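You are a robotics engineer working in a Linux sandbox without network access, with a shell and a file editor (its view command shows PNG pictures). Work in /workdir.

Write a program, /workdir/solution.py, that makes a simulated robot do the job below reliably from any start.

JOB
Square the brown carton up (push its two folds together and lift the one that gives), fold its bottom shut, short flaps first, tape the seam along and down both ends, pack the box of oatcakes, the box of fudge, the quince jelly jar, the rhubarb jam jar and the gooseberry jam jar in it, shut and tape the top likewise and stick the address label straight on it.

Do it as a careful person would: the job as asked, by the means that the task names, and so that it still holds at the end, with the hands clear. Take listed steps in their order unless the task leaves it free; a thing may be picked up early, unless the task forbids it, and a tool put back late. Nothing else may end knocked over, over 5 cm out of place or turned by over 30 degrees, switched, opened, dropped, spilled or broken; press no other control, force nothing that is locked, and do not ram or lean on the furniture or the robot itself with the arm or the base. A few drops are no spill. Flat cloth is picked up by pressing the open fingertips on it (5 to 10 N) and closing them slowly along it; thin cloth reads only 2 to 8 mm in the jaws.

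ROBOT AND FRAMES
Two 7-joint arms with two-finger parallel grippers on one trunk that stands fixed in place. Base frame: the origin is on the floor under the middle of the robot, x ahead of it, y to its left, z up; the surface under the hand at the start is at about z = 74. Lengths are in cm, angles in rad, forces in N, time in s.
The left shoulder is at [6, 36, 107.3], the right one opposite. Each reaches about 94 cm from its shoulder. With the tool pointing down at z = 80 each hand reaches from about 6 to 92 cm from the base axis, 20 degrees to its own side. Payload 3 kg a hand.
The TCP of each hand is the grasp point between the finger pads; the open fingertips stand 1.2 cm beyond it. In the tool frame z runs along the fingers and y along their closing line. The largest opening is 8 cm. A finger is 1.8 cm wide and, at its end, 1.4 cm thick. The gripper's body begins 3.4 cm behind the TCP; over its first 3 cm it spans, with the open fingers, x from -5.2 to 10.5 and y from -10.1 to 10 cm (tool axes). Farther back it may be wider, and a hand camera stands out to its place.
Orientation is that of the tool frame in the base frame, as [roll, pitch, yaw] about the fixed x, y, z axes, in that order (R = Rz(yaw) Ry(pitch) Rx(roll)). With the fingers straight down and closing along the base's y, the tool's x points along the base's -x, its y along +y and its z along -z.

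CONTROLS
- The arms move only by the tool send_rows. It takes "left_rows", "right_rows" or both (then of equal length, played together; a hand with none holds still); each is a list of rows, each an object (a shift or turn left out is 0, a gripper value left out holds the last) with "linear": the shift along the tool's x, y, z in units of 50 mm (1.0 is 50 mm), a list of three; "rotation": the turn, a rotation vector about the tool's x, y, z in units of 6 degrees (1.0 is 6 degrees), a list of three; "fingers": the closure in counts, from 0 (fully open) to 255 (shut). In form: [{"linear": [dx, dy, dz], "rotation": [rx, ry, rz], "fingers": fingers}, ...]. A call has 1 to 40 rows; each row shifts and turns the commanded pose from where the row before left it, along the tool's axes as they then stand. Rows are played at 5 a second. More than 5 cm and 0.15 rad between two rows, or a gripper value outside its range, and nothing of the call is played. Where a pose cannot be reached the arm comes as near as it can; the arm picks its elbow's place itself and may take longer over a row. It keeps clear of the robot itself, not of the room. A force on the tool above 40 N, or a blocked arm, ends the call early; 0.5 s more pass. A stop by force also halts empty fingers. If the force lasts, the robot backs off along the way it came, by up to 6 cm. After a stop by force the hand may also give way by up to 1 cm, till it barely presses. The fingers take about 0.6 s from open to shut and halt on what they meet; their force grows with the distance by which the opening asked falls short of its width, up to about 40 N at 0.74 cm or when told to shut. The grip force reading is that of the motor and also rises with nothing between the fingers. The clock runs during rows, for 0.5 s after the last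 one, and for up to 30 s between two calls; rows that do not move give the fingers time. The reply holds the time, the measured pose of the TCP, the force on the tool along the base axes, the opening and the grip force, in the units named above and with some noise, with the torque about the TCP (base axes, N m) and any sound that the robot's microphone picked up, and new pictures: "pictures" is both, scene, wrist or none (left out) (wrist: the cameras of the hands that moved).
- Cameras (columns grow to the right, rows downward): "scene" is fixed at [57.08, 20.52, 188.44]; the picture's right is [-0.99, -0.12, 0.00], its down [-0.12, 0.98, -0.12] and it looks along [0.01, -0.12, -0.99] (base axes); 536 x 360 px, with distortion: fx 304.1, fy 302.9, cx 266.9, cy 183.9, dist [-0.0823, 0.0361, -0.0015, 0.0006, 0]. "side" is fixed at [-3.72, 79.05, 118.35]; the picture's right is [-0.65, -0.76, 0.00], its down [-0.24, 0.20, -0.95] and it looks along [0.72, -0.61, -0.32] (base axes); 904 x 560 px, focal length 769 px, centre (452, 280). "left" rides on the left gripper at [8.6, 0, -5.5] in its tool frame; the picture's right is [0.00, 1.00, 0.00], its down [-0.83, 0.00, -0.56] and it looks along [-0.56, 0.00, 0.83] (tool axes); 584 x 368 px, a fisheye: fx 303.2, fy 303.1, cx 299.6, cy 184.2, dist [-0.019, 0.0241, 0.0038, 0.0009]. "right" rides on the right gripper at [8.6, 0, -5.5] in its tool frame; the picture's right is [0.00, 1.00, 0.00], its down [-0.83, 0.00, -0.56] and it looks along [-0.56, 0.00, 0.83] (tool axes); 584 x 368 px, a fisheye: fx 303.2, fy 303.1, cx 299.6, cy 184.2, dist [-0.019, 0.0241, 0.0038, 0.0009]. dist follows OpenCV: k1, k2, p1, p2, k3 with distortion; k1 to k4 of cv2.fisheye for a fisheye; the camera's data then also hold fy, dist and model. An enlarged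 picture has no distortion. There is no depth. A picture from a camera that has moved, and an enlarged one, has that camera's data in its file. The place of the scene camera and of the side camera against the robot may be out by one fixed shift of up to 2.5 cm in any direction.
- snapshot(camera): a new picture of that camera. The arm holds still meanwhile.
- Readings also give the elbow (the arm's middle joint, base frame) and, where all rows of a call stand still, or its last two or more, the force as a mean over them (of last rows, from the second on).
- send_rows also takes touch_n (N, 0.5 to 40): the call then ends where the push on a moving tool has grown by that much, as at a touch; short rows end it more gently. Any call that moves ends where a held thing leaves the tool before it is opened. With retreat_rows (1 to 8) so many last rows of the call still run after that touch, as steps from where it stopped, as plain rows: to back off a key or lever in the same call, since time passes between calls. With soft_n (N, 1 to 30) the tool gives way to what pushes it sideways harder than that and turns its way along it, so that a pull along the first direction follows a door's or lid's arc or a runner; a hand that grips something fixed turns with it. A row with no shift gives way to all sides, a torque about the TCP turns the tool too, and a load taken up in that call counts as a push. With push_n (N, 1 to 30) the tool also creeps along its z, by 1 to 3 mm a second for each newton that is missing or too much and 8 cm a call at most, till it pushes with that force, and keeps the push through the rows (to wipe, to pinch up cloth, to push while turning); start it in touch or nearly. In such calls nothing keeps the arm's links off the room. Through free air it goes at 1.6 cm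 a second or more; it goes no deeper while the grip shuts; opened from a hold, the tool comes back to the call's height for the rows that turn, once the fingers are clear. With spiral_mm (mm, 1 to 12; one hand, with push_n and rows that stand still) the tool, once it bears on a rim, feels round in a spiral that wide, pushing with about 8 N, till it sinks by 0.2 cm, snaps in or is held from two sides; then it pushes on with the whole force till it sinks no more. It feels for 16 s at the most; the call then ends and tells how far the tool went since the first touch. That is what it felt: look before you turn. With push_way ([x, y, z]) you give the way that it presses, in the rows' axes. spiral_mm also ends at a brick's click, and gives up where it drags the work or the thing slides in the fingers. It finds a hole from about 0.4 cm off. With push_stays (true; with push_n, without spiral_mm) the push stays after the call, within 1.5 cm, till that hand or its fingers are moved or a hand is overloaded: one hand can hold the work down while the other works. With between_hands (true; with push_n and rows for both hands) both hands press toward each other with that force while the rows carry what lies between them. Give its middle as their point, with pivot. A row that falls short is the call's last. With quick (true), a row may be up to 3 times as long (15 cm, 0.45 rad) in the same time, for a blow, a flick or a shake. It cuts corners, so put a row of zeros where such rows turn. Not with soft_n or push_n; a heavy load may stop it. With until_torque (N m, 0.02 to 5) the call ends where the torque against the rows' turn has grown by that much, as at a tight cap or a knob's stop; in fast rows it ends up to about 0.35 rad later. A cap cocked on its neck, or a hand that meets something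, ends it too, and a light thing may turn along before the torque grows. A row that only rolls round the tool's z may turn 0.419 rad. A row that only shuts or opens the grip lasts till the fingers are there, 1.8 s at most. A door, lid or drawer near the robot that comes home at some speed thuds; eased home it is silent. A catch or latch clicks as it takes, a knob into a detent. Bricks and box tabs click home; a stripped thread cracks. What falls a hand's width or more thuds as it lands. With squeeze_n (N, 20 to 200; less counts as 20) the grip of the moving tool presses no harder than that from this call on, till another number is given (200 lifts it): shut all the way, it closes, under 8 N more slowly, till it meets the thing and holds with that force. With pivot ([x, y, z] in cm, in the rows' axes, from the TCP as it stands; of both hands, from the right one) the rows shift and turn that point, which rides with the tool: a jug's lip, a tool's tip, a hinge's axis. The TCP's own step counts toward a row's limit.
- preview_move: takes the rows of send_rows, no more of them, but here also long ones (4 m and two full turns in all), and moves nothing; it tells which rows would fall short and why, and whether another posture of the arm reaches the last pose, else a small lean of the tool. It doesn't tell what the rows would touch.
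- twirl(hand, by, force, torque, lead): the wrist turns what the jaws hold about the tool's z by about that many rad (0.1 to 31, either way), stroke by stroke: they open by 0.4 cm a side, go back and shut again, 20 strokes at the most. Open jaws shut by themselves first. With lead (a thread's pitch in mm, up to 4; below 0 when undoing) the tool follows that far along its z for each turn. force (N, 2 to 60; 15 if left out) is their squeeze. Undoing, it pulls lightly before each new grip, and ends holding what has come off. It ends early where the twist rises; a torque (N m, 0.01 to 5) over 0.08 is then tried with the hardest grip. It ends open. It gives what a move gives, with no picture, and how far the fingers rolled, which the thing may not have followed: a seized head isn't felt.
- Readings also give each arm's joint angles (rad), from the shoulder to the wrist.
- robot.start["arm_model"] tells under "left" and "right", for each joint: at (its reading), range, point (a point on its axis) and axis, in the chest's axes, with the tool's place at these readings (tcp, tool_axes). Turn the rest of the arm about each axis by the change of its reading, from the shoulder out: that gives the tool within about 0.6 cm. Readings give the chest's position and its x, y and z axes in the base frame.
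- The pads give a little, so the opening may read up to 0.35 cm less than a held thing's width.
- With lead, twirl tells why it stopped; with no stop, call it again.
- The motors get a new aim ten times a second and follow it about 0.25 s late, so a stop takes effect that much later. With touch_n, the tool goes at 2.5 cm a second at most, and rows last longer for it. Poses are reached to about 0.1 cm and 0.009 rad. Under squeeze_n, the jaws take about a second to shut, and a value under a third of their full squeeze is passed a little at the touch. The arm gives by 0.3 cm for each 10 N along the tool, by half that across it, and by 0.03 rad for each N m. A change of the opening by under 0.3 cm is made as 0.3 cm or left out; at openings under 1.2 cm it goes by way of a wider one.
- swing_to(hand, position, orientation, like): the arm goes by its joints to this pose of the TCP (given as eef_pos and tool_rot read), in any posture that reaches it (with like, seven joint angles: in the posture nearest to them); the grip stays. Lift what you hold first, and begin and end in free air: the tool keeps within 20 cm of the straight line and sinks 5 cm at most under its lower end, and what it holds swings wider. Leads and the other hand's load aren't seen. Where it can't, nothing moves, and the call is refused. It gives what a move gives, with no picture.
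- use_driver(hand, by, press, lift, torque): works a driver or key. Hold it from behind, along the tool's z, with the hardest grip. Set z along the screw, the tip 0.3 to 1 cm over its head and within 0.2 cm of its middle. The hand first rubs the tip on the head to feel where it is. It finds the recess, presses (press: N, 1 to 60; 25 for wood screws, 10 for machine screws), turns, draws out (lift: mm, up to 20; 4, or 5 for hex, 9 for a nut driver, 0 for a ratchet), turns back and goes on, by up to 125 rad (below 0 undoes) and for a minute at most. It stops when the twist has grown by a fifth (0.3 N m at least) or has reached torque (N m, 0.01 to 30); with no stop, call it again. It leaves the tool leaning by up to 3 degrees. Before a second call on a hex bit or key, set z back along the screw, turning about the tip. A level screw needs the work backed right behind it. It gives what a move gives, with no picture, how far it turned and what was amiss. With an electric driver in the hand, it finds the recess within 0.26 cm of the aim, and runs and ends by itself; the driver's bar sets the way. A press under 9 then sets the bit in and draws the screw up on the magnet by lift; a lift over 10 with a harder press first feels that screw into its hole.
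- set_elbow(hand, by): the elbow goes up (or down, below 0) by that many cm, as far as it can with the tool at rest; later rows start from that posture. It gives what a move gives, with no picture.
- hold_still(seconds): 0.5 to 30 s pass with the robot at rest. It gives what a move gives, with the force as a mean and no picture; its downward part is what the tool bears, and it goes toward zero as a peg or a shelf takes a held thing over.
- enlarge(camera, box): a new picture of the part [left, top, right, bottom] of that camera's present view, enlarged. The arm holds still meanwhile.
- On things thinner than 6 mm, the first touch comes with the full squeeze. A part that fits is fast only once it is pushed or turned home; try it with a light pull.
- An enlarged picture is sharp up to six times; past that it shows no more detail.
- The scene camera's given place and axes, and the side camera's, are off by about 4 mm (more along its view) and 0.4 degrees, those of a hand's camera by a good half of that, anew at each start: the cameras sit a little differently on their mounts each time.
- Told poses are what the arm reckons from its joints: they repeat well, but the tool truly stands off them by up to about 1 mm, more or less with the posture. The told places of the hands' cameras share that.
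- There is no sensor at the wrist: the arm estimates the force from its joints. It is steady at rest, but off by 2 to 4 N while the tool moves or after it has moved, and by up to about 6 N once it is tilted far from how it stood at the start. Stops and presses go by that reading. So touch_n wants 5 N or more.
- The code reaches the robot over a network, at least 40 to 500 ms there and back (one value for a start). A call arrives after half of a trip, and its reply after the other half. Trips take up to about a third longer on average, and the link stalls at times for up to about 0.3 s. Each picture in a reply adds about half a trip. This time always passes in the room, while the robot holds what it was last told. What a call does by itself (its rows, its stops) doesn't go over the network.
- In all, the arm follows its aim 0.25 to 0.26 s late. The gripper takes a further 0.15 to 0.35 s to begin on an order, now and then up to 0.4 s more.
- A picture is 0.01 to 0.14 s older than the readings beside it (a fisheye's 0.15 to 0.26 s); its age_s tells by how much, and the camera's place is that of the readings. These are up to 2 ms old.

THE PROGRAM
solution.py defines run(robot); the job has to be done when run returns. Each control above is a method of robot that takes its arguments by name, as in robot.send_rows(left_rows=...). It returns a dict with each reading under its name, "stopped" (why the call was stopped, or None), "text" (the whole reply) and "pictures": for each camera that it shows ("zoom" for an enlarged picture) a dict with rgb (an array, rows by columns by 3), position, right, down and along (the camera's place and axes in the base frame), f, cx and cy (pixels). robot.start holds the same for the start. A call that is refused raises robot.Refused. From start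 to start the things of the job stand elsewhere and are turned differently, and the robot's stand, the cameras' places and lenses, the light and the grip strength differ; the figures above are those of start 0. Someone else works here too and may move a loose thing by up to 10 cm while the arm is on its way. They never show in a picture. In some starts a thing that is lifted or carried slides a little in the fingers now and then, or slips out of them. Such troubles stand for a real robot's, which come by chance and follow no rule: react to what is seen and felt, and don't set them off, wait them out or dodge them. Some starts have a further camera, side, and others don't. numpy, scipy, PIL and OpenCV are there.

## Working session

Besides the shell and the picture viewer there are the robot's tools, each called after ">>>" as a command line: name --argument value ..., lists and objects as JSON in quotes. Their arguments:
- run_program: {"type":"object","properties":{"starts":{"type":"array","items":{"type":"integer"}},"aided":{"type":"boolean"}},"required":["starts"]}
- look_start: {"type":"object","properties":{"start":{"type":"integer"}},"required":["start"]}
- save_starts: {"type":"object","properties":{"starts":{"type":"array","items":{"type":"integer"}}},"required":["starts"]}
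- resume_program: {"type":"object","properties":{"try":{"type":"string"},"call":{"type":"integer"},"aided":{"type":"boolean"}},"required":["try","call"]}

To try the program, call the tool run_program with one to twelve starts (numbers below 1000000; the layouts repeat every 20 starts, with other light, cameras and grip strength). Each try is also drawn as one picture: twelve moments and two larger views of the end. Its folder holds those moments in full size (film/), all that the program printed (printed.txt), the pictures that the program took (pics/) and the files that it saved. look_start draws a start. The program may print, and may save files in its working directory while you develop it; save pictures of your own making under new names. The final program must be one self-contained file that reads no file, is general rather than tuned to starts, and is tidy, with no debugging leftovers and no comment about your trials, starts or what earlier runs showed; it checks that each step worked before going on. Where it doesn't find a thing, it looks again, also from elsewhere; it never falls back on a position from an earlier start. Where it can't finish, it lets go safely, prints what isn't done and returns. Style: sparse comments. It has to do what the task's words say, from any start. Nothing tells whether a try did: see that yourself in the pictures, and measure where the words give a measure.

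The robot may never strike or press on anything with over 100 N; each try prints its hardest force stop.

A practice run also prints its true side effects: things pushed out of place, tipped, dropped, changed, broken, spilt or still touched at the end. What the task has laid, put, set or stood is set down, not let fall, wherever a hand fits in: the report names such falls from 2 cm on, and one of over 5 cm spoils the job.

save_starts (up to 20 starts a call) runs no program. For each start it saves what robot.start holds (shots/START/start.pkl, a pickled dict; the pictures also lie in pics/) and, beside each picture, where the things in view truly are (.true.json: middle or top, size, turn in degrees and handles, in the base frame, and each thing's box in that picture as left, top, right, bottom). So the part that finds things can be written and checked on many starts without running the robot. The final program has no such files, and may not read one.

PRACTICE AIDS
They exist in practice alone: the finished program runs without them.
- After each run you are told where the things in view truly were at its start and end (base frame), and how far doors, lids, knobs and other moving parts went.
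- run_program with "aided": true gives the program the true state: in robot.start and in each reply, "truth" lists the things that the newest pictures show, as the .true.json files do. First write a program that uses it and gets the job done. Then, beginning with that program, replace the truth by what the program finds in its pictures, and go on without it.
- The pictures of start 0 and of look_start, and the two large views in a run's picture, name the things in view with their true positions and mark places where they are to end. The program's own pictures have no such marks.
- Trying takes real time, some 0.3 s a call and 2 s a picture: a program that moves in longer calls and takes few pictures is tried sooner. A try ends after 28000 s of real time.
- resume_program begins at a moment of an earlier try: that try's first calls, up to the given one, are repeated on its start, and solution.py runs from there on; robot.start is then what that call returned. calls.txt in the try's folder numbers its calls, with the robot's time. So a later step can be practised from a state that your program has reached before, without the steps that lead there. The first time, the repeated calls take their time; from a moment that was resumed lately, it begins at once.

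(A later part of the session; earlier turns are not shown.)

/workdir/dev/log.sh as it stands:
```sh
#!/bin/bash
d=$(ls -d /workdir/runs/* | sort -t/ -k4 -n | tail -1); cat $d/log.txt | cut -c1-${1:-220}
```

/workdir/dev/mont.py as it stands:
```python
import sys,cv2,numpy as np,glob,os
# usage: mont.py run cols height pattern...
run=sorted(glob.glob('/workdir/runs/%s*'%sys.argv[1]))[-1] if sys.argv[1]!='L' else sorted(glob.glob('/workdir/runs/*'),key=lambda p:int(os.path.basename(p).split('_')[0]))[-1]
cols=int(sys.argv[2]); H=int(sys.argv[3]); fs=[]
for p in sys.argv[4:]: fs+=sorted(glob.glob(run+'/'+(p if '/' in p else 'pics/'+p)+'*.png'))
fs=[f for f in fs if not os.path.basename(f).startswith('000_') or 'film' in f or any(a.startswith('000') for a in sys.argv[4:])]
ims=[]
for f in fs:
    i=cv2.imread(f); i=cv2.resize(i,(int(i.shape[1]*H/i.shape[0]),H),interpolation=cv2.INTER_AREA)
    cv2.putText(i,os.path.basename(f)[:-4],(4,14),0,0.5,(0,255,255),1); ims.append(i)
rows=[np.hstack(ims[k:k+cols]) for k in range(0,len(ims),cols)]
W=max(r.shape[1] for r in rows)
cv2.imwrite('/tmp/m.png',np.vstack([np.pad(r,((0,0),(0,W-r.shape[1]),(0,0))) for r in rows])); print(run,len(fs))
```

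>>> resume_program --try "runs/034_start10" --call 162 --aided true

```text
start 10: the program ran to its end; ended at 288 s after 26 calls; force stops 8, the hardest at 74 N; side effects: none; picture: runs/035_start10/film.png
truly, at the start (base frame, cm): brown carton middle [50.5, -1.3, 74.2], turned -94.0 degrees; box of oatcakes middle [65.4, 41.2, 77.4], turned -73.0 degrees; brown carton inside top [46.3, -1.0, 81.3], turned -94.0 degrees; box of fudge middle [59.1, 31.9, 77.1], turned -73.0 degrees; quince jelly jar middle [46.0, 37.8, 77.5], turned -73.0 degrees; rhubarb jam jar middle [49.7, 29.5, 77.5], turned -73.0 degrees; gooseberry jam jar middle [54.6, 40.5, 77.5], turned -73.0 degrees; address label middle [55.2, -48.4, 81.5], turned -92.0 degrees; preserves tray middle [56.4, 36.4, 74.5], turned -73.0 degrees; brown carton left bottom flap middle [42.7, 2.3, 74.8], turned to 0.0 degrees (shut 90.0, open 0.0); brown carton front bottom flap middle [42.1, -0.7, 74.2], turned to 0.0 degrees (shut 90.0, open 0.0); brown carton back bottom flap middle [41.1, -14.6, 75.1], turned to 0.0 degrees (shut 90.0, open 0.0); brown carton left wall middle [50.7, 1.7, 74.8], turned to 2.0 degrees (shut 90.0, open 0.0); brown carton back wall middle [49.5, -15.2, 75.1], turned to 178.0 degrees (shut 90.0, open 0.0); brown carton right bottom flap middle [41.3, -17.7, 74.4], turned to -0.0 degrees (shut 90.0, open 0.0); brown carton left top flap middle [58.6, 1.1, 74.8], turned to 0.0 degrees (shut 90.0, open 0.0)
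truly, at the end (base frame, cm): brown carton middle [50.5, 7.7, 85.9], turned -179.0 degrees; box of oatcakes middle [65.4, 41.2, 77.4], turned -73.0 degrees; brown carton inside top [50.6, 0.5, 90.1], turned -179.0 degrees; box of fudge middle [59.1, 31.9, 77.1], turned -73.0 degrees; quince jelly jar middle [46.0, 37.8, 77.5], turned -73.0 degrees; rhubarb jam jar middle [49.7, 29.5, 77.5], turned -73.0 degrees; gooseberry jam jar middle [54.6, 40.5, 77.5], turned -73.0 degrees; address label middle [55.2, -48.4, 81.5], turned -92.0 degrees; brown carton back bottom flap middle [50.0, -3.1, 90.7], turned to 89.9 degrees (shut 90.0, open 0.0); brown carton front bottom flap middle [50.6, 4.1, 90.7], turned to 89.9 degrees (shut 90.0, open 0.0); brown carton back wall middle [50.1, -6.7, 85.9], turned to 92.6 degrees (shut 90.0, open 0.0); brown carton right bottom flap middle [43.7, 0.3, 90.3], turned to 89.7 degrees (shut 90.0, open 0.0); brown carton left bottom flap middle [56.9, 0.7, 90.3], turned to 89.7 degrees (shut 90.0, open 0.0); brown carton right wall middle [40.1, 0.4, 85.9], turned to 87.4 degrees (shut 90.0, open 0.0); brown carton left wall middle [60.5, 0.6, 85.9], turned to 87.4 degrees (shut 90.0, open 0.0); brown carton back top flap middle [50.1, -6.7, 77.5], turned to -0.3 degrees (shut 90.0, open 0.0)
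truly, parts that move: brown carton left bottom flap turns from 90 (shut) to 0 (open) degrees: 0 at the start, 0 to 89.7 on the way, 89.7 at the end; brown carton front bottom flap turns from 90 (shut) to 0 (open) degrees: 0 at the start, 0 to 90 on the way, 89.9 at the end; brown carton back bottom flap turns from 90 (shut) to 0 (open) degrees: 0 at the start, 0 to 90 on the way, 89.9 at the end; brown carton left wall turns from 90 (shut) to 0 (open) degrees: 2 at the start, 2 to 87.4 on the way, 87.4 at the end; brown carton back wall turns from 90 (shut) to 0 (open) degrees: 178 at the start, 92.6 to 178 on the way, 92.6 at the end; brown carton right bottom flap turns from 90 (shut) to 0 (open) degrees: -0 at the start, -0 to 89.7 on the way, 89.7 at the end; brown carton left top flap turns from 90 (shut) to 0 (open) degrees: 0 at the start, 0 to 0 on the way, 0 at the end; brown carton front top flap turns from 90 (shut) to 0 (open) degrees: 1.5 at the start, -0.7 to 1.8 on the way, 1.3 at the end
```

```bash
cd /workdir; dev/log.sh 220; python3 dev/mont.py L 3 330 '2*zoom'; tail -1 runs/035*/calls.txt
```

```text
   swing left e0.000 [ 0.18 -0.14  0.    2.45  0.94  0.95 -2.03] got [ 0.18 -0.14  0.01  2.45  0.94  0.95 -2.02] t=245.4 
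   swing right e0.000 [ 0.24 -0.16  0.01  2.47  0.99  0.88 -1.98] got [ 0.32 -0.16 -0.07  2.47  0.98  0.87 -1.97] t=248.8 
near t=256.3  L[50.5 10.9 86. ] F[-0.9  1.5 -0.4] w7.98 R[50.1 -8.7 86. ] F[ 0.1 -1.9 -1.4] w8.00
   q left [-1.32 -0.82  1.88  2.6   2.54  1.14 -3.22] elbow [7.49, 10.0, 126.99]
   q right [-1.26 -0.83  1.9   2.57  2.62  1.05 -3.19] elbow [5.92, -9.79, 126.8]
0.3 t=257.2  L[50.4 10.2 86. ] F[-0.7  2.  -0.8] w7.98 R[50.1 -8.  86.1] F[-1.  -2.2 -0.5] w8.00
0 t=258.0  L[50.4 10.  86. ] F[-1.   3.  -0.8] w7.98 R[50.1 -7.7 86.1] F[-1.1 -3.9 -1.1] w8.00
-0.3 t=258.8  L[50.5 10.  86. ] F[-1.5  7.4 -0.8] w7.98 R[50.1 -7.7 86.1] F[-1.6 -8.1 -1. ] w8.00
-0.5 t=259.5  L[50.5 10.  86.1] F[-1.7 11.5 -1.3] w7.98 R[50.  -7.7 86.1] F[ -0.7 -11.5   0.3] w8.00
turned t=265.8 ['stopped in row 22 (left hand): the force on the tool passed its limit at 44 N (the readings are from after the stop); the commanded pose is now the measured one'] L[51.8  9.6 93.6] F[0.2 2.4 5.9] w7.90 R
    [49.8, 7.7, 86.1] -177.0 90 bb=90 Bw=93 fb=90 ft=0 lb=90 lw=87 rb=90 rw=87
   q left [-1.79 -0.65  1.93  2.13  1.36  1.63 -1.9 ] elbow [18.22, 16.9, 130.8]
   q right [-1.74 -0.61  1.94  2.14  1.4   1.56 -1.85] elbow [17.1, -17.01, 131.49]
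down t=268.4 ['stopped in row 5 (right hand): the force on the tool passed its limit at 49 N (the readings are from after the stop); the commanded pose is now the measured one'] L[51.7  9.5 92.2] F[0.7 1.1 0. ] w7.98 R[5
    [50.2, 7.2, 88.2] -175.0 100 bb=90 Bw=93 fb=90 ft=-1 lb=90 lw=87 rb=90 rw=87
off t=269.5 ['stopped in row 3 (right hand): the force on the tool passed its limit at 74 N (the readings are from after the stop); the commanded pose is now the measured one'] L[51.7  9.9 90.9] F[ 2.7  1.9 -1.2] w7.98 R
    [48.7, 6.8, 85.9] -171.0 90 bb=90 bt=1 Bw=93 fb=90 ft=-0 lb=90 lw=87 rb=90
near t=273.3  L[50.4 10.8 84.7] F[-1.3  2.   0.3] w7.98 R[49.9 -8.8 84.8] F[-0.5 -2.  -1.3] w8.00
   q left [-1.41 -0.74  1.97  2.59  2.61  1.11 -3.38] elbow [9.62, 11.31, 128.39]
   q right [-1.35 -0.76  1.98  2.57  2.67  1.05 -3.33] elbow [8.0, -10.81, 127.99]
0.3 t=274.2  L[50.3 10.4 84.8] F[0.  5.  0.3] w8.00 R[49.9 -8.4 84.8] F[-0.9 -5.6  0.1] w8.00
0 t=275.0  L[50.3  9.9 84.7] F[-0.2  3.   0.6] w7.98 R[49.9 -7.9 84.8] F[ 0.6 -4.8 -0.7] w8.00
-0.3 t=275.8  L[50.3  9.9 84.8] F[-0.5  6.6 -0.2] w7.98 R[49.9 -7.8 84.8] F[-1.  -7.6 -0.1] w8.00
-0.5 t=276.5  L[50.3  9.9 84.7] F[-0.3  9.8  0.2] w7.98 R[50.  -7.8 84.8] F[ -2.4 -11.6  -1.9] w8.00
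turned t=282.8 ['stopped in row 21 (right hand): the force on the tool passed its limit at 44 N (the readings are from after the stop); the commanded pose is now the measured one'] L[50.7  9.5 92. ] F[0.  0.6 0.9] w7.98 
    [50.6, 7.7, 86.1] 178.0 90 bb=90 Bw=93 fb=90 ft=1 lb=90 lw=87 rb=90 rw=87
   q left [-1.77 -0.6   1.97  2.17  1.33  1.51 -1.93] elbow [17.6, 17.5, 131.61]
   q right [-1.7  -0.53  1.94  2.2   1.37  1.42 -1.91] elbow [15.99, -18.39, 132.99]
down t=285.2 ['stopped in row 5 (right hand): the force on the tool passed its limit at 46 N (the readings are from after the stop); the commanded pose is now the measured one'] L[50.7  9.5 90. ] F[1.  3.2 0.6] w7.98 R[5
    [50.5, 7.8, 85.9] -180.0 90 bb=90 Bw=93 fb=90 ft=1 lb=90 lw=87 rb=90 rw=87
off t=286.3 ['stopped in row 3 (right hand): the force on the tool passed its limit at 62 N (the readings are from after the stop); the commanded pose is now the measured one'] L[50.5  9.5 89.2] F[-0.5  0.3  0.6] w7.98 R
    [50.6, 7.7, 85.9] -179.0 90 bb=90 Bw=93 fb=90 ft=1 lb=90 lw=87 rb=90 rw=87
{'name': 'brown carton', 'centre': [50.5, 7.7, 85.9], 'size': [20.0, 9.6, 0.4], 'yaw': -179.0, 'tilt': 90, 'foot_top_z': [81.1, 90.7]}
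{'name': 'brown carton front top flap', 'centre': [50.5, 7.6, 77.6], 'axis': [-1.0, -0.01, 0.0], 'pivot': [50.6, 7.7, 81.1], 'now': 1.3}
{'name': 'brown carton back top flap', 'centre': [50.1, -6.7, 77.5], 'axis': [1.0, 0.01, 0.0], 'pivot': [50.1, -6.7, 81.1], 'now': -0.3}
/workdir/runs/035_start10 2
188 288.1 s snapshot
```

```bash
cd /workdir; ls; ls runs | tail -50; cat dev/lib.py
```

```text
dev
pics
runs
shots
solution.py
start0
002_start0
003_start0
004_start16
005_start10
006_start16
007_start10
008_start10
009_start10
010_start16
011_start16
012_start10
013_start10
014_start10
015_start10
016_start10
017_start10
018_start10
019_start10
020_start10
021_start10
022_start10
023_start0
024_start10
025_start10
026_start10
027_start10
028_start10
029_start10
030_start10
031_start10
032_start10
033_start10
034_start10
035_start10
import numpy as np, math, json
from scipy.spatial.transform import Rotation as Rot
np.set_printoptions(precision=2, suppress=True, linewidth=160)
V=lambda *a: np.array(a,float)
X,Y,Z=np.eye(3)
def unit(v):
    v=np.asarray(v,float); return v/np.linalg.norm(v)
def rot(axis,deg): return Rot.from_rotvec(unit(axis)*math.radians(deg)).as_matrix()
def frame(z,x):
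    z=unit(z); x=np.asarray(x,float); x=unit(x-z*(x@z)); return np.column_stack([x,np.cross(z,x),z])
DOWN=frame(-Z,-X)
def rv(R): return Rot.from_matrix(R).as_rotvec()
class Bot:
    def __init__(s,robot):
        s.r=robot; s.last=robot.start; s.truth={}; s.pics={}; s.note(robot.start); s.sync()
    def sync(s,*hs):
        if not hasattr(s,'cmd'): s.cmd={}
        for h in hs or ('left','right'): s.cmd[h]=s.pose(h)
    def note(s,r):
        if 'left_eef_pos' in r: s.last=r
        for t in r.get('truth',[]) or []: s.truth[t['name']]=t
        s.pics.update(r.get('pictures') or {})
        return r
    def pose(s,h):
        return V(*s.last[h+'_eef_pos']), Rot.from_euler('xyz',s.last[h+'_tool_rot']).as_matrix()
    def force(s,h): return V(*s.last[h+'_ft_force'])
    def show(s,tag=''):
        r=s.last
        print(tag,'t=%.1f'%r['time_s'],'stopped:',r.get('stopped'), r.get('sound',''))
        for h in ('left','right'):
            print('   ',h,r[h+'_eef_pos'],r[h+'_tool_rot'],'F',r[h+'_ft_force'],'T',r[h+'_ft_torque'],'w',r[h+'_width'],r[h+'_grasp_force'],'q',np.array(r[h+'_joint angles']))
    def path(s,way,step=4.0,turn=0.13,**kw):
        """way: {hand:[(p,R,fingers or None)...]} equal lengths"""
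        cur={h:s.cmd[h] for h in way}; trail={h:[] for h in way}; rows={h:[] for h in way}
        n=len(next(iter(way.values())))
        for i in range(n):
            k=1
            for h in way:
                p,R=cur[h]; w=way[h][i]
                k=max(k,math.ceil(np.linalg.norm(w[0]-p)/step-1e-6),math.ceil(np.linalg.norm(rv(R.T@w[1]))/turn-1e-6))
            for h in way:
                p,R=cur[h]; w=way[h][i]; d=(w[0]-p)/k; a=rv(R.T@w[1])/k
                for j in range(k):
                    row={'linear':list(R.T@d/5),'rotation':list(a/math.radians(6))}
                    if len(w)>2 and w[2] is not None: row['fingers']=int(w[2])
                    rows[h].append(row); R=R@Rot.from_rotvec(a).as_matrix(); trail[h].append((p+d*(j+1),R))
                cur[h]=(V(*w[0]),w[1])
        m=len(next(iter(rows.values())))
        pics=kw.pop('pictures',None)
        for i in range(0,m,40):
            k2=dict(kw)
            if pics and i+40>=m: k2['pictures']=pics
            r=s.note(s.r.send_rows(**{h+'_rows':rows[h][i:i+40] for h in rows},**k2))
            if r['stopped'] or 'push_n' in kw or 'soft_n' in kw:
                s.sync(*(way if r['stopped'] is None or 'measured one' not in r['stopped'] else ()))
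                if r['stopped']: break
            else:
                for h in way: s.cmd[h]=trail[h][min(i+40,m)-1]
        return r
    def go(s,h,p,R=None,f=None,**kw):
        return s.path({h:[(V(*p),s.cmd[h][1] if R is None else R,f)]},**kw)
    def grip(s,h,f,n=1,**kw):
        return s.note(s.r.send_rows(**{h+'_rows':[{'fingers':int(f)}]*n},**kw))
    def snap(s,c): return s.note(s.r.snapshot(camera=c))
    def zoom(s,c,box): return s.note(s.r.enlarge(camera=c,box=[int(b) for b in box]))
    def zoom_at(s,c,p,size):
        import os
        cam=load('/workdir/shots/%d/pics/000_%s'%(int(os.getcwd().split('start')[-1].split('_')[0])%20,c)) if c in('side','scene') else s.pics[c]
        d=V(*p)-cam['position']; z=d@cam['along']; u=cam['cx']+cam['f']*(d@cam['right'])/z; v=cam['cy']+cam['f']*(d@cam['down'])/z
        r=cam['f']*size/z/2; H,W=cam['rgb'].shape[:2]
        return s.zoom(c,[max(0,u-r*W/H),max(0,v-r),min(W,u+r*W/H),min(H,v+r)])
def cam_pose(target,dist,along,up):
    """tool pose whose camera looks at target along a direction; up = tool x hint"""
    a=unit(along); Rc=frame(a,up)
    Rt=Rc@frame(V(-0.56,0,0.83),X).T
    return V(*target)-a*dist-Rt@V(8.6,0,-5.5),Rt
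def project(cam,P):
    d=np.asarray(P,float)-np.asarray(cam['position']); z=d@np.asarray(cam['along']); z=np.where(np.abs(z)<1e-6,1e-6,z)
    x=d@np.asarray(cam['right'])/z; y=d@np.asarray(cam['down'])/z
    m=cam.get('model')
    if m=='fisheye':
        k=cam['dist']; r=np.hypot(x,y)+1e-9; t=np.arctan(r); t2=t*t
        s=t*(1+t2*(k[0]+t2*(k[1]+t2*(k[2]+t2*k[3]))))/r; x,y=x*s,y*s
    elif m=='radial':
        k1,k2,p1,p2,k3=cam['dist']; r2=x*x+y*y; s=1+r2*(k1+r2*(k2+r2*k3))
        x,y=x*s+2*p1*x*y+p2*(r2+2*x*x),y*s+p1*(r2+2*y*y)+2*p2*x*y
    uv=np.stack([cam['cx']+cam['f']*x,cam['cy']+cam.get('fy',cam['f'])*y],-1)
    return np.where((z>0)[...,None],uv,-1e4)
def ray(cam,uv):
    import cv2
    uv=np.asarray(uv,float).reshape(-1,1,2); K=np.array([[cam['f'],0,cam['cx']],[0,cam.get('fy',cam['f']),cam['cy']],[0,0,1]])
    m=cam.get('model')
    if m=='fisheye': n=cv2.fisheye.undistortPoints(uv,K,np.asarray(cam['dist'],float))
    else: n=cv2.undistortPoints(uv,K,np.asarray(cam['dist'],float) if m else None)
    n=n.reshape(-1,2)
    return n[:,:1]*np.asarray(cam['right'])+n[:,1:]*np.asarray(cam['down'])+np.asarray(cam['along'])
def hit(cam,uv,z):
    d=ray(cam,uv); p=np.asarray(cam['position']); return p+d*((z-p[2])/d[:,2:])
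def ortho(cam,z,x0,x1,y0,y1,res):
    import cv2
    xs=np.arange(x1,x0,-res); ys=np.arange(y1,y0,-res)
    P=np.stack(np.broadcast_arrays(xs[:,None],ys[None,:],z),-1)
    uv=project(cam,P).astype(np.float32)
    return cv2.remap(cam['rgb'],uv[...,0],uv[...,1],cv2.INTER_LINEAR)
def load(path):
    import cv2
    c=json.load(open(path+'.json')); c['rgb']=cv2.imread(path+'.png')[...,::-1].copy()
    for k in('position','right','down','along'): c[k]=np.array(c[k])
    return c
def angles(b):
    return {n.replace('brown carton ','').replace(' flap','').replace('bottom','b').replace('top','t'):t['now'] for n,t in sorted(b.truth.items()) if 'now' in t}
def brief(b,tag=''):
    r=b.last
    print(tag,'t=%.1f'%r['time_s'],(r.get('stopped') or '')[:75],{k:v for k,v in r.items() if 'sound' in k or 'heard' in k} or '',' L',r['left_eef_pos'],r['left_ft_force'],'R',r['right_eef_pos'],r['right_ft_force'])
def tr(b,tag=''):
    c=b.truth.get('brown carton',{})
    print('  ',tag,c.get('centre'),c.get('yaw'),c.get('tilt'),angles(b))
def quiet():
    import sys,builtins
    f=open('log.txt','w',buffering=1); sys.stdout=f
class Arm:
    def __init__(s,m,chest):
        s.q0=V(*m['at']); s.lo,s.hi=np.array(m['range']).T
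        s.pt=np.array(m['point'])+chest; s.ax=np.array([unit(a) for a in m['axis']])
        s.tcp=V(*m['tcp'])+chest; u,_,v=np.linalg.svd(np.array(m['tool_axes']).T); s.R0=u@v
        s.K=[np.array([[0,-a[2],a[1]],[a[2],0,-a[0]],[-a[1],a[0],0]]) for a in s.ax]; s.K2=[k@k for k in s.K]
    def fk(s,q):
        R=np.eye(3); t=np.zeros(3); P=np.empty((7,3)); A=np.empty((7,3))
        for i,d in enumerate(q-s.q0):
            P[i]=R@s.pt[i]+t; A[i]=R@s.ax[i]
            R=R@(np.eye(3)+math.sin(d)*s.K[i]+(1-math.cos(d))*s.K2[i]); t=P[i]-R@s.pt[i]
        return R@s.tcp+t,R@s.R0,P,A
    def ik(s,p,R,q,n=60,pull=0.0):
        q=np.array(q,float); mid=(s.lo+s.hi)/2; half=(s.hi-s.lo)/2
        for it in range(n):
            pp,RR,P,A=s.fk(q); e=np.r_[(p-pp)/30,rv(R@RR.T)]
            if np.abs(e).max()<1e-3 and (pull==0 or it>n-15): break
            J=np.r_[np.cross(A,pp-P).T/30,A.T]; Ji=J.T@np.linalg.inv(J@J.T+1e-3*np.eye(6))
            dq=Ji@e
            if pull and it<n-15: dq+=(np.eye(7)-Ji@J)@(-pull*((q-mid)/half)**5)
            q=np.clip(q+dq*min(1,0.4/(np.abs(dq).max()+1e-9)),s.lo,s.hi)
        return q,np.abs(e).max()
    def margin(s,q): return min((q-s.lo).min(),(s.hi-q).min())
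def words(r):
    return [l[:160] for l in r.get('text','').split('\n') if l and not l.startswith(('left_','right_','chest','time_s','truth'))]
def brief(b,tag='',hs='LR'):
    r=b.last; s='%s t=%.1f %s'%(tag,r['time_s'],words(r) or '')
    for h in ('left','right'):
        if h[0].upper() in hs:
            p,R=b.pose(h); e=np.linalg.norm(p-b.cmd[h][0])
            s+=' %s%s F%s w%.2f'%(h[0].upper(),np.round(p,1),np.round(b.force(h),1),r[h+'_width'])+(' OFF %.1f'%e if e>.8 else '')
    print(s)
def qs(b,h): print('   q',h,V(*b.last[h+'_joint angles']),'elbow',b.last[h+'_elbow'])
def tr(b,tag=''):
    now={t['name']:t for t in b.last.get('truth',[])}
    c=now.get('brown carton',{})
    print('  ',tag,c.get('centre'),c.get('yaw'),c.get('tilt'),' '.join('%s=%.0f'%(''.join(w[0] for w in n.split()[2:4]).replace('bw','Bw'),t['now']) for n,t in sorted(now.items()) if 'now' in t))
def words(r):
    return [l[:200] for l in r.get('text','').split('\n') if l and not l.startswith(('left_','right_','chest','time_s','truth','stops so','right joints','left joints'))]
def posture(a,p,R,seeds,w3=0.15):
    """joint angles for a pose, far from the joint ends and with the elbow up"""
    mid=(a.lo+a.hi)/2; half=(a.hi-a.lo)/2; best=None
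    for q in seeds:
        q=np.array(q,float)
        for it in range(70):
            pp,RR,P,A=a.fk(q); e=np.r_[(p-pp)/30,rv(R@RR.T)]
            J=np.r_[np.cross(A,pp-P).T/30,A.T]; Ji=J.T@np.linalg.inv(J@J.T+1e-3*np.eye(6))
            g=((q-mid)/half)**5; g[2]+=w3*q[2]
            dq=Ji@e-(np.eye(7)-Ji@J)@g*(0.5 if it<55 else 0)
            q=np.clip(q+dq*min(1,0.4/(np.abs(dq).max()+1e-9)),a.lo,a.hi)
        c=100*np.abs(e).max()+(((q-mid)/half)**6).sum()/6+w3*q[2]**2/2
        if best is None or c<best[0]: best=(c,q,np.abs(e).max())
    return best[1],best[2]
def nominal(a,p,R):
    d=p-R[:,2]*21-a.pt[0]; s=np.sign(a.ax[0][2]); az=math.atan2(d[1],d[0])*s
    return [V(az,0.2,0,2.2,k,1.0,j) for k,j in ((0,0),(1.5,-1),(-1.5,-1),(1.5,1),(-1.5,1))]
def swing(b,h,p,R,near=False):
    if not hasattr(b,'arm'):
        import pickle
        d=pickle.load(open('/workdir/shots/0/start.pkl','rb'))
        b.arm={k:Arm(d['arm_model'][k],V(*d['chest position'])) for k in('left','right')}
    a=b.arm[h]; q0=V(*b.last[h+'_joint angles']); p=V(*p)
    q,e=posture(a,p,R,[q0] if near else [q0]+nominal(a,p,R))
    r=b.note(b.r.swing_to(hand=h,position=list(p),orientation=list(Rot.from_matrix(R).as_euler('xyz')),like=list(q)))
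    print('   swing',h,'e%.3f'%e,q,'got',V(*r[h+'_joint angles']),'t=%.1f'%r['time_s'],words(r) or '')
    b.cmd[h]=(p,R) if not r['stopped'] else b.pose(h)
    return r
swing1=swing
def swing(b,h,p,R,near=False,depth=0):
    try: return swing1(b,h,p,R,near)
    except b.r.Refused as e:
        if depth>1: raise
        print('   refused',h,e)
        p0,R0=b.pose(h); Rm=R0@Rot.from_rotvec(rv(R0.T@R)/2).as_matrix()
        swing(b,h,(p0+V(*p))/2,Rm,True,depth+1); return swing(b,h,p,R,near,depth+1)
```

```bash
cd /workdir; cat solution.py; cat dev/log.sh; cat dev/mont.py
```

```text
import sys,os
sys.path.insert(0,'/workdir/dev')
from lib import *
def run(robot):
    try: run2(robot)
    except Exception as e: print('FAILED',repr(e))
def run2(robot):
    quiet()
    b=Bot(robot)
    C=V(50.5,1.1,85.85); a=unit(V(1,-.02,0)); d=np.cross(Z,a)
    def both(c,pitch,gap,up=0,tilt=42):
        w={}
        for h,s in (('left',1),('right',-1)):
            R=rot(d,pitch)@rot(a,-s*tilt)@frame(-Z,d*s)
            w[h]=(c+d*s*(7.35+gap)-R@V(-.9,0,1.2)+Z*up,R,0)
        return w
    def move(ws,**kw): return b.path({h:[w[h] for w in ws] for h in ('left','right')},**kw)
    w=both(C,0,8,16)
    for h in w: swing(b,h,*w[h][:2])
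    for p0,p1,z0,z1 in ((-45,45,85.85,84.35),(-48,42,84.35,79.7)):
        c0=V(C[0],C[1],z0); c1=V(C[0],C[1],z0+0)*V(1,1,0)+Z*z1
        move([both(c0,t,4,5) for t in (0,p0/2,p0)]+[both(c0,p0,2.5,0),both(c0,p0,1,0)]); brief(b,'near'); qs(b,'left'); qs(b,'right')
        for gap in (.3,0,-.3,-.5): move([both(c0,p0,gap)],step=.4); brief(b,gap)
        hi=V(C[0],C[1],91.5)
        move([both(hi,p0,-.5)],step=1.5)
        move([both(hi,t,-.5) for t in np.linspace(p0,p1,13)[1:]]); brief(b,'turned'); tr(b); qs(b,'left'); qs(b,'right')
        if z1<80: c1[2]=79.15
        move([both(c1+Z*1,p1,-.5)],step=1.5); move([both(c1-Z*.1,p1,-.5)],step=.4); brief(b,'down'); tr(b); b.zoom_at('side',hi-Z*5,50)
        move([both(c1,p1,2.5),both(c1,p1,4,5)],step=1.5); brief(b,'off'); tr(b)
    move([both(c1,20,6,15),both(c1,0,8,24)])
    b.snap('scene')
    for n,t in b.truth.items():
        if n=='brown carton' or 'top flap' in n: print({k:v for k,v in t.items() if k not in('box','handles','moves','shut_open')})
#!/bin/bash
d=$(ls -d /workdir/runs/* | sort -t/ -k4 -n | tail -1); cat $d/log.txt | cut -c1-${1:-220}
import sys,cv2,numpy as np,glob,os
# usage: mont.py run cols height pattern...
run=sorted(glob.glob('/workdir/runs/%s*'%sys.argv[1]))[-1] if sys.argv[1]!='L' else sorted(glob.glob('/workdir/runs/*'),key=lambda p:int(os.path.basename(p).split('_')[0]))[-1]
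cols=int(sys.argv[2]); H=int(sys.argv[3]); fs=[]
for p in sys.argv[4:]: fs+=sorted(glob.glob(run+'/'+(p if '/' in p else 'pics/'+p)+'*.png'))
fs=[f for f in fs if not os.path.basename(f).startswith('000_') or 'film' in f or any(a.startswith('000') for a in sys.argv[4:])]
ims=[]
for f in fs:
    i=cv2.imread(f); i=cv2.resize(i,(int(i.shape[1]*H/i.shape[0]),H),interpolation=cv2.INTER_AREA)
    cv2.putText(i,os.path.basename(f)[:-4],(4,14),0,0.5,(0,255,255),1); ims.append(i)
rows=[np.hstack(ims[k:k+cols]) for k in range(0,len(ims),cols)]
W=max(r.shape[1] for r in rows)
cv2.imwrite('/tmp/m.png',np.vstack([np.pad(r,((0,0),(0,W-r.shape[1]),(0,0))) for r in rows])); print(run,len(fs))
```

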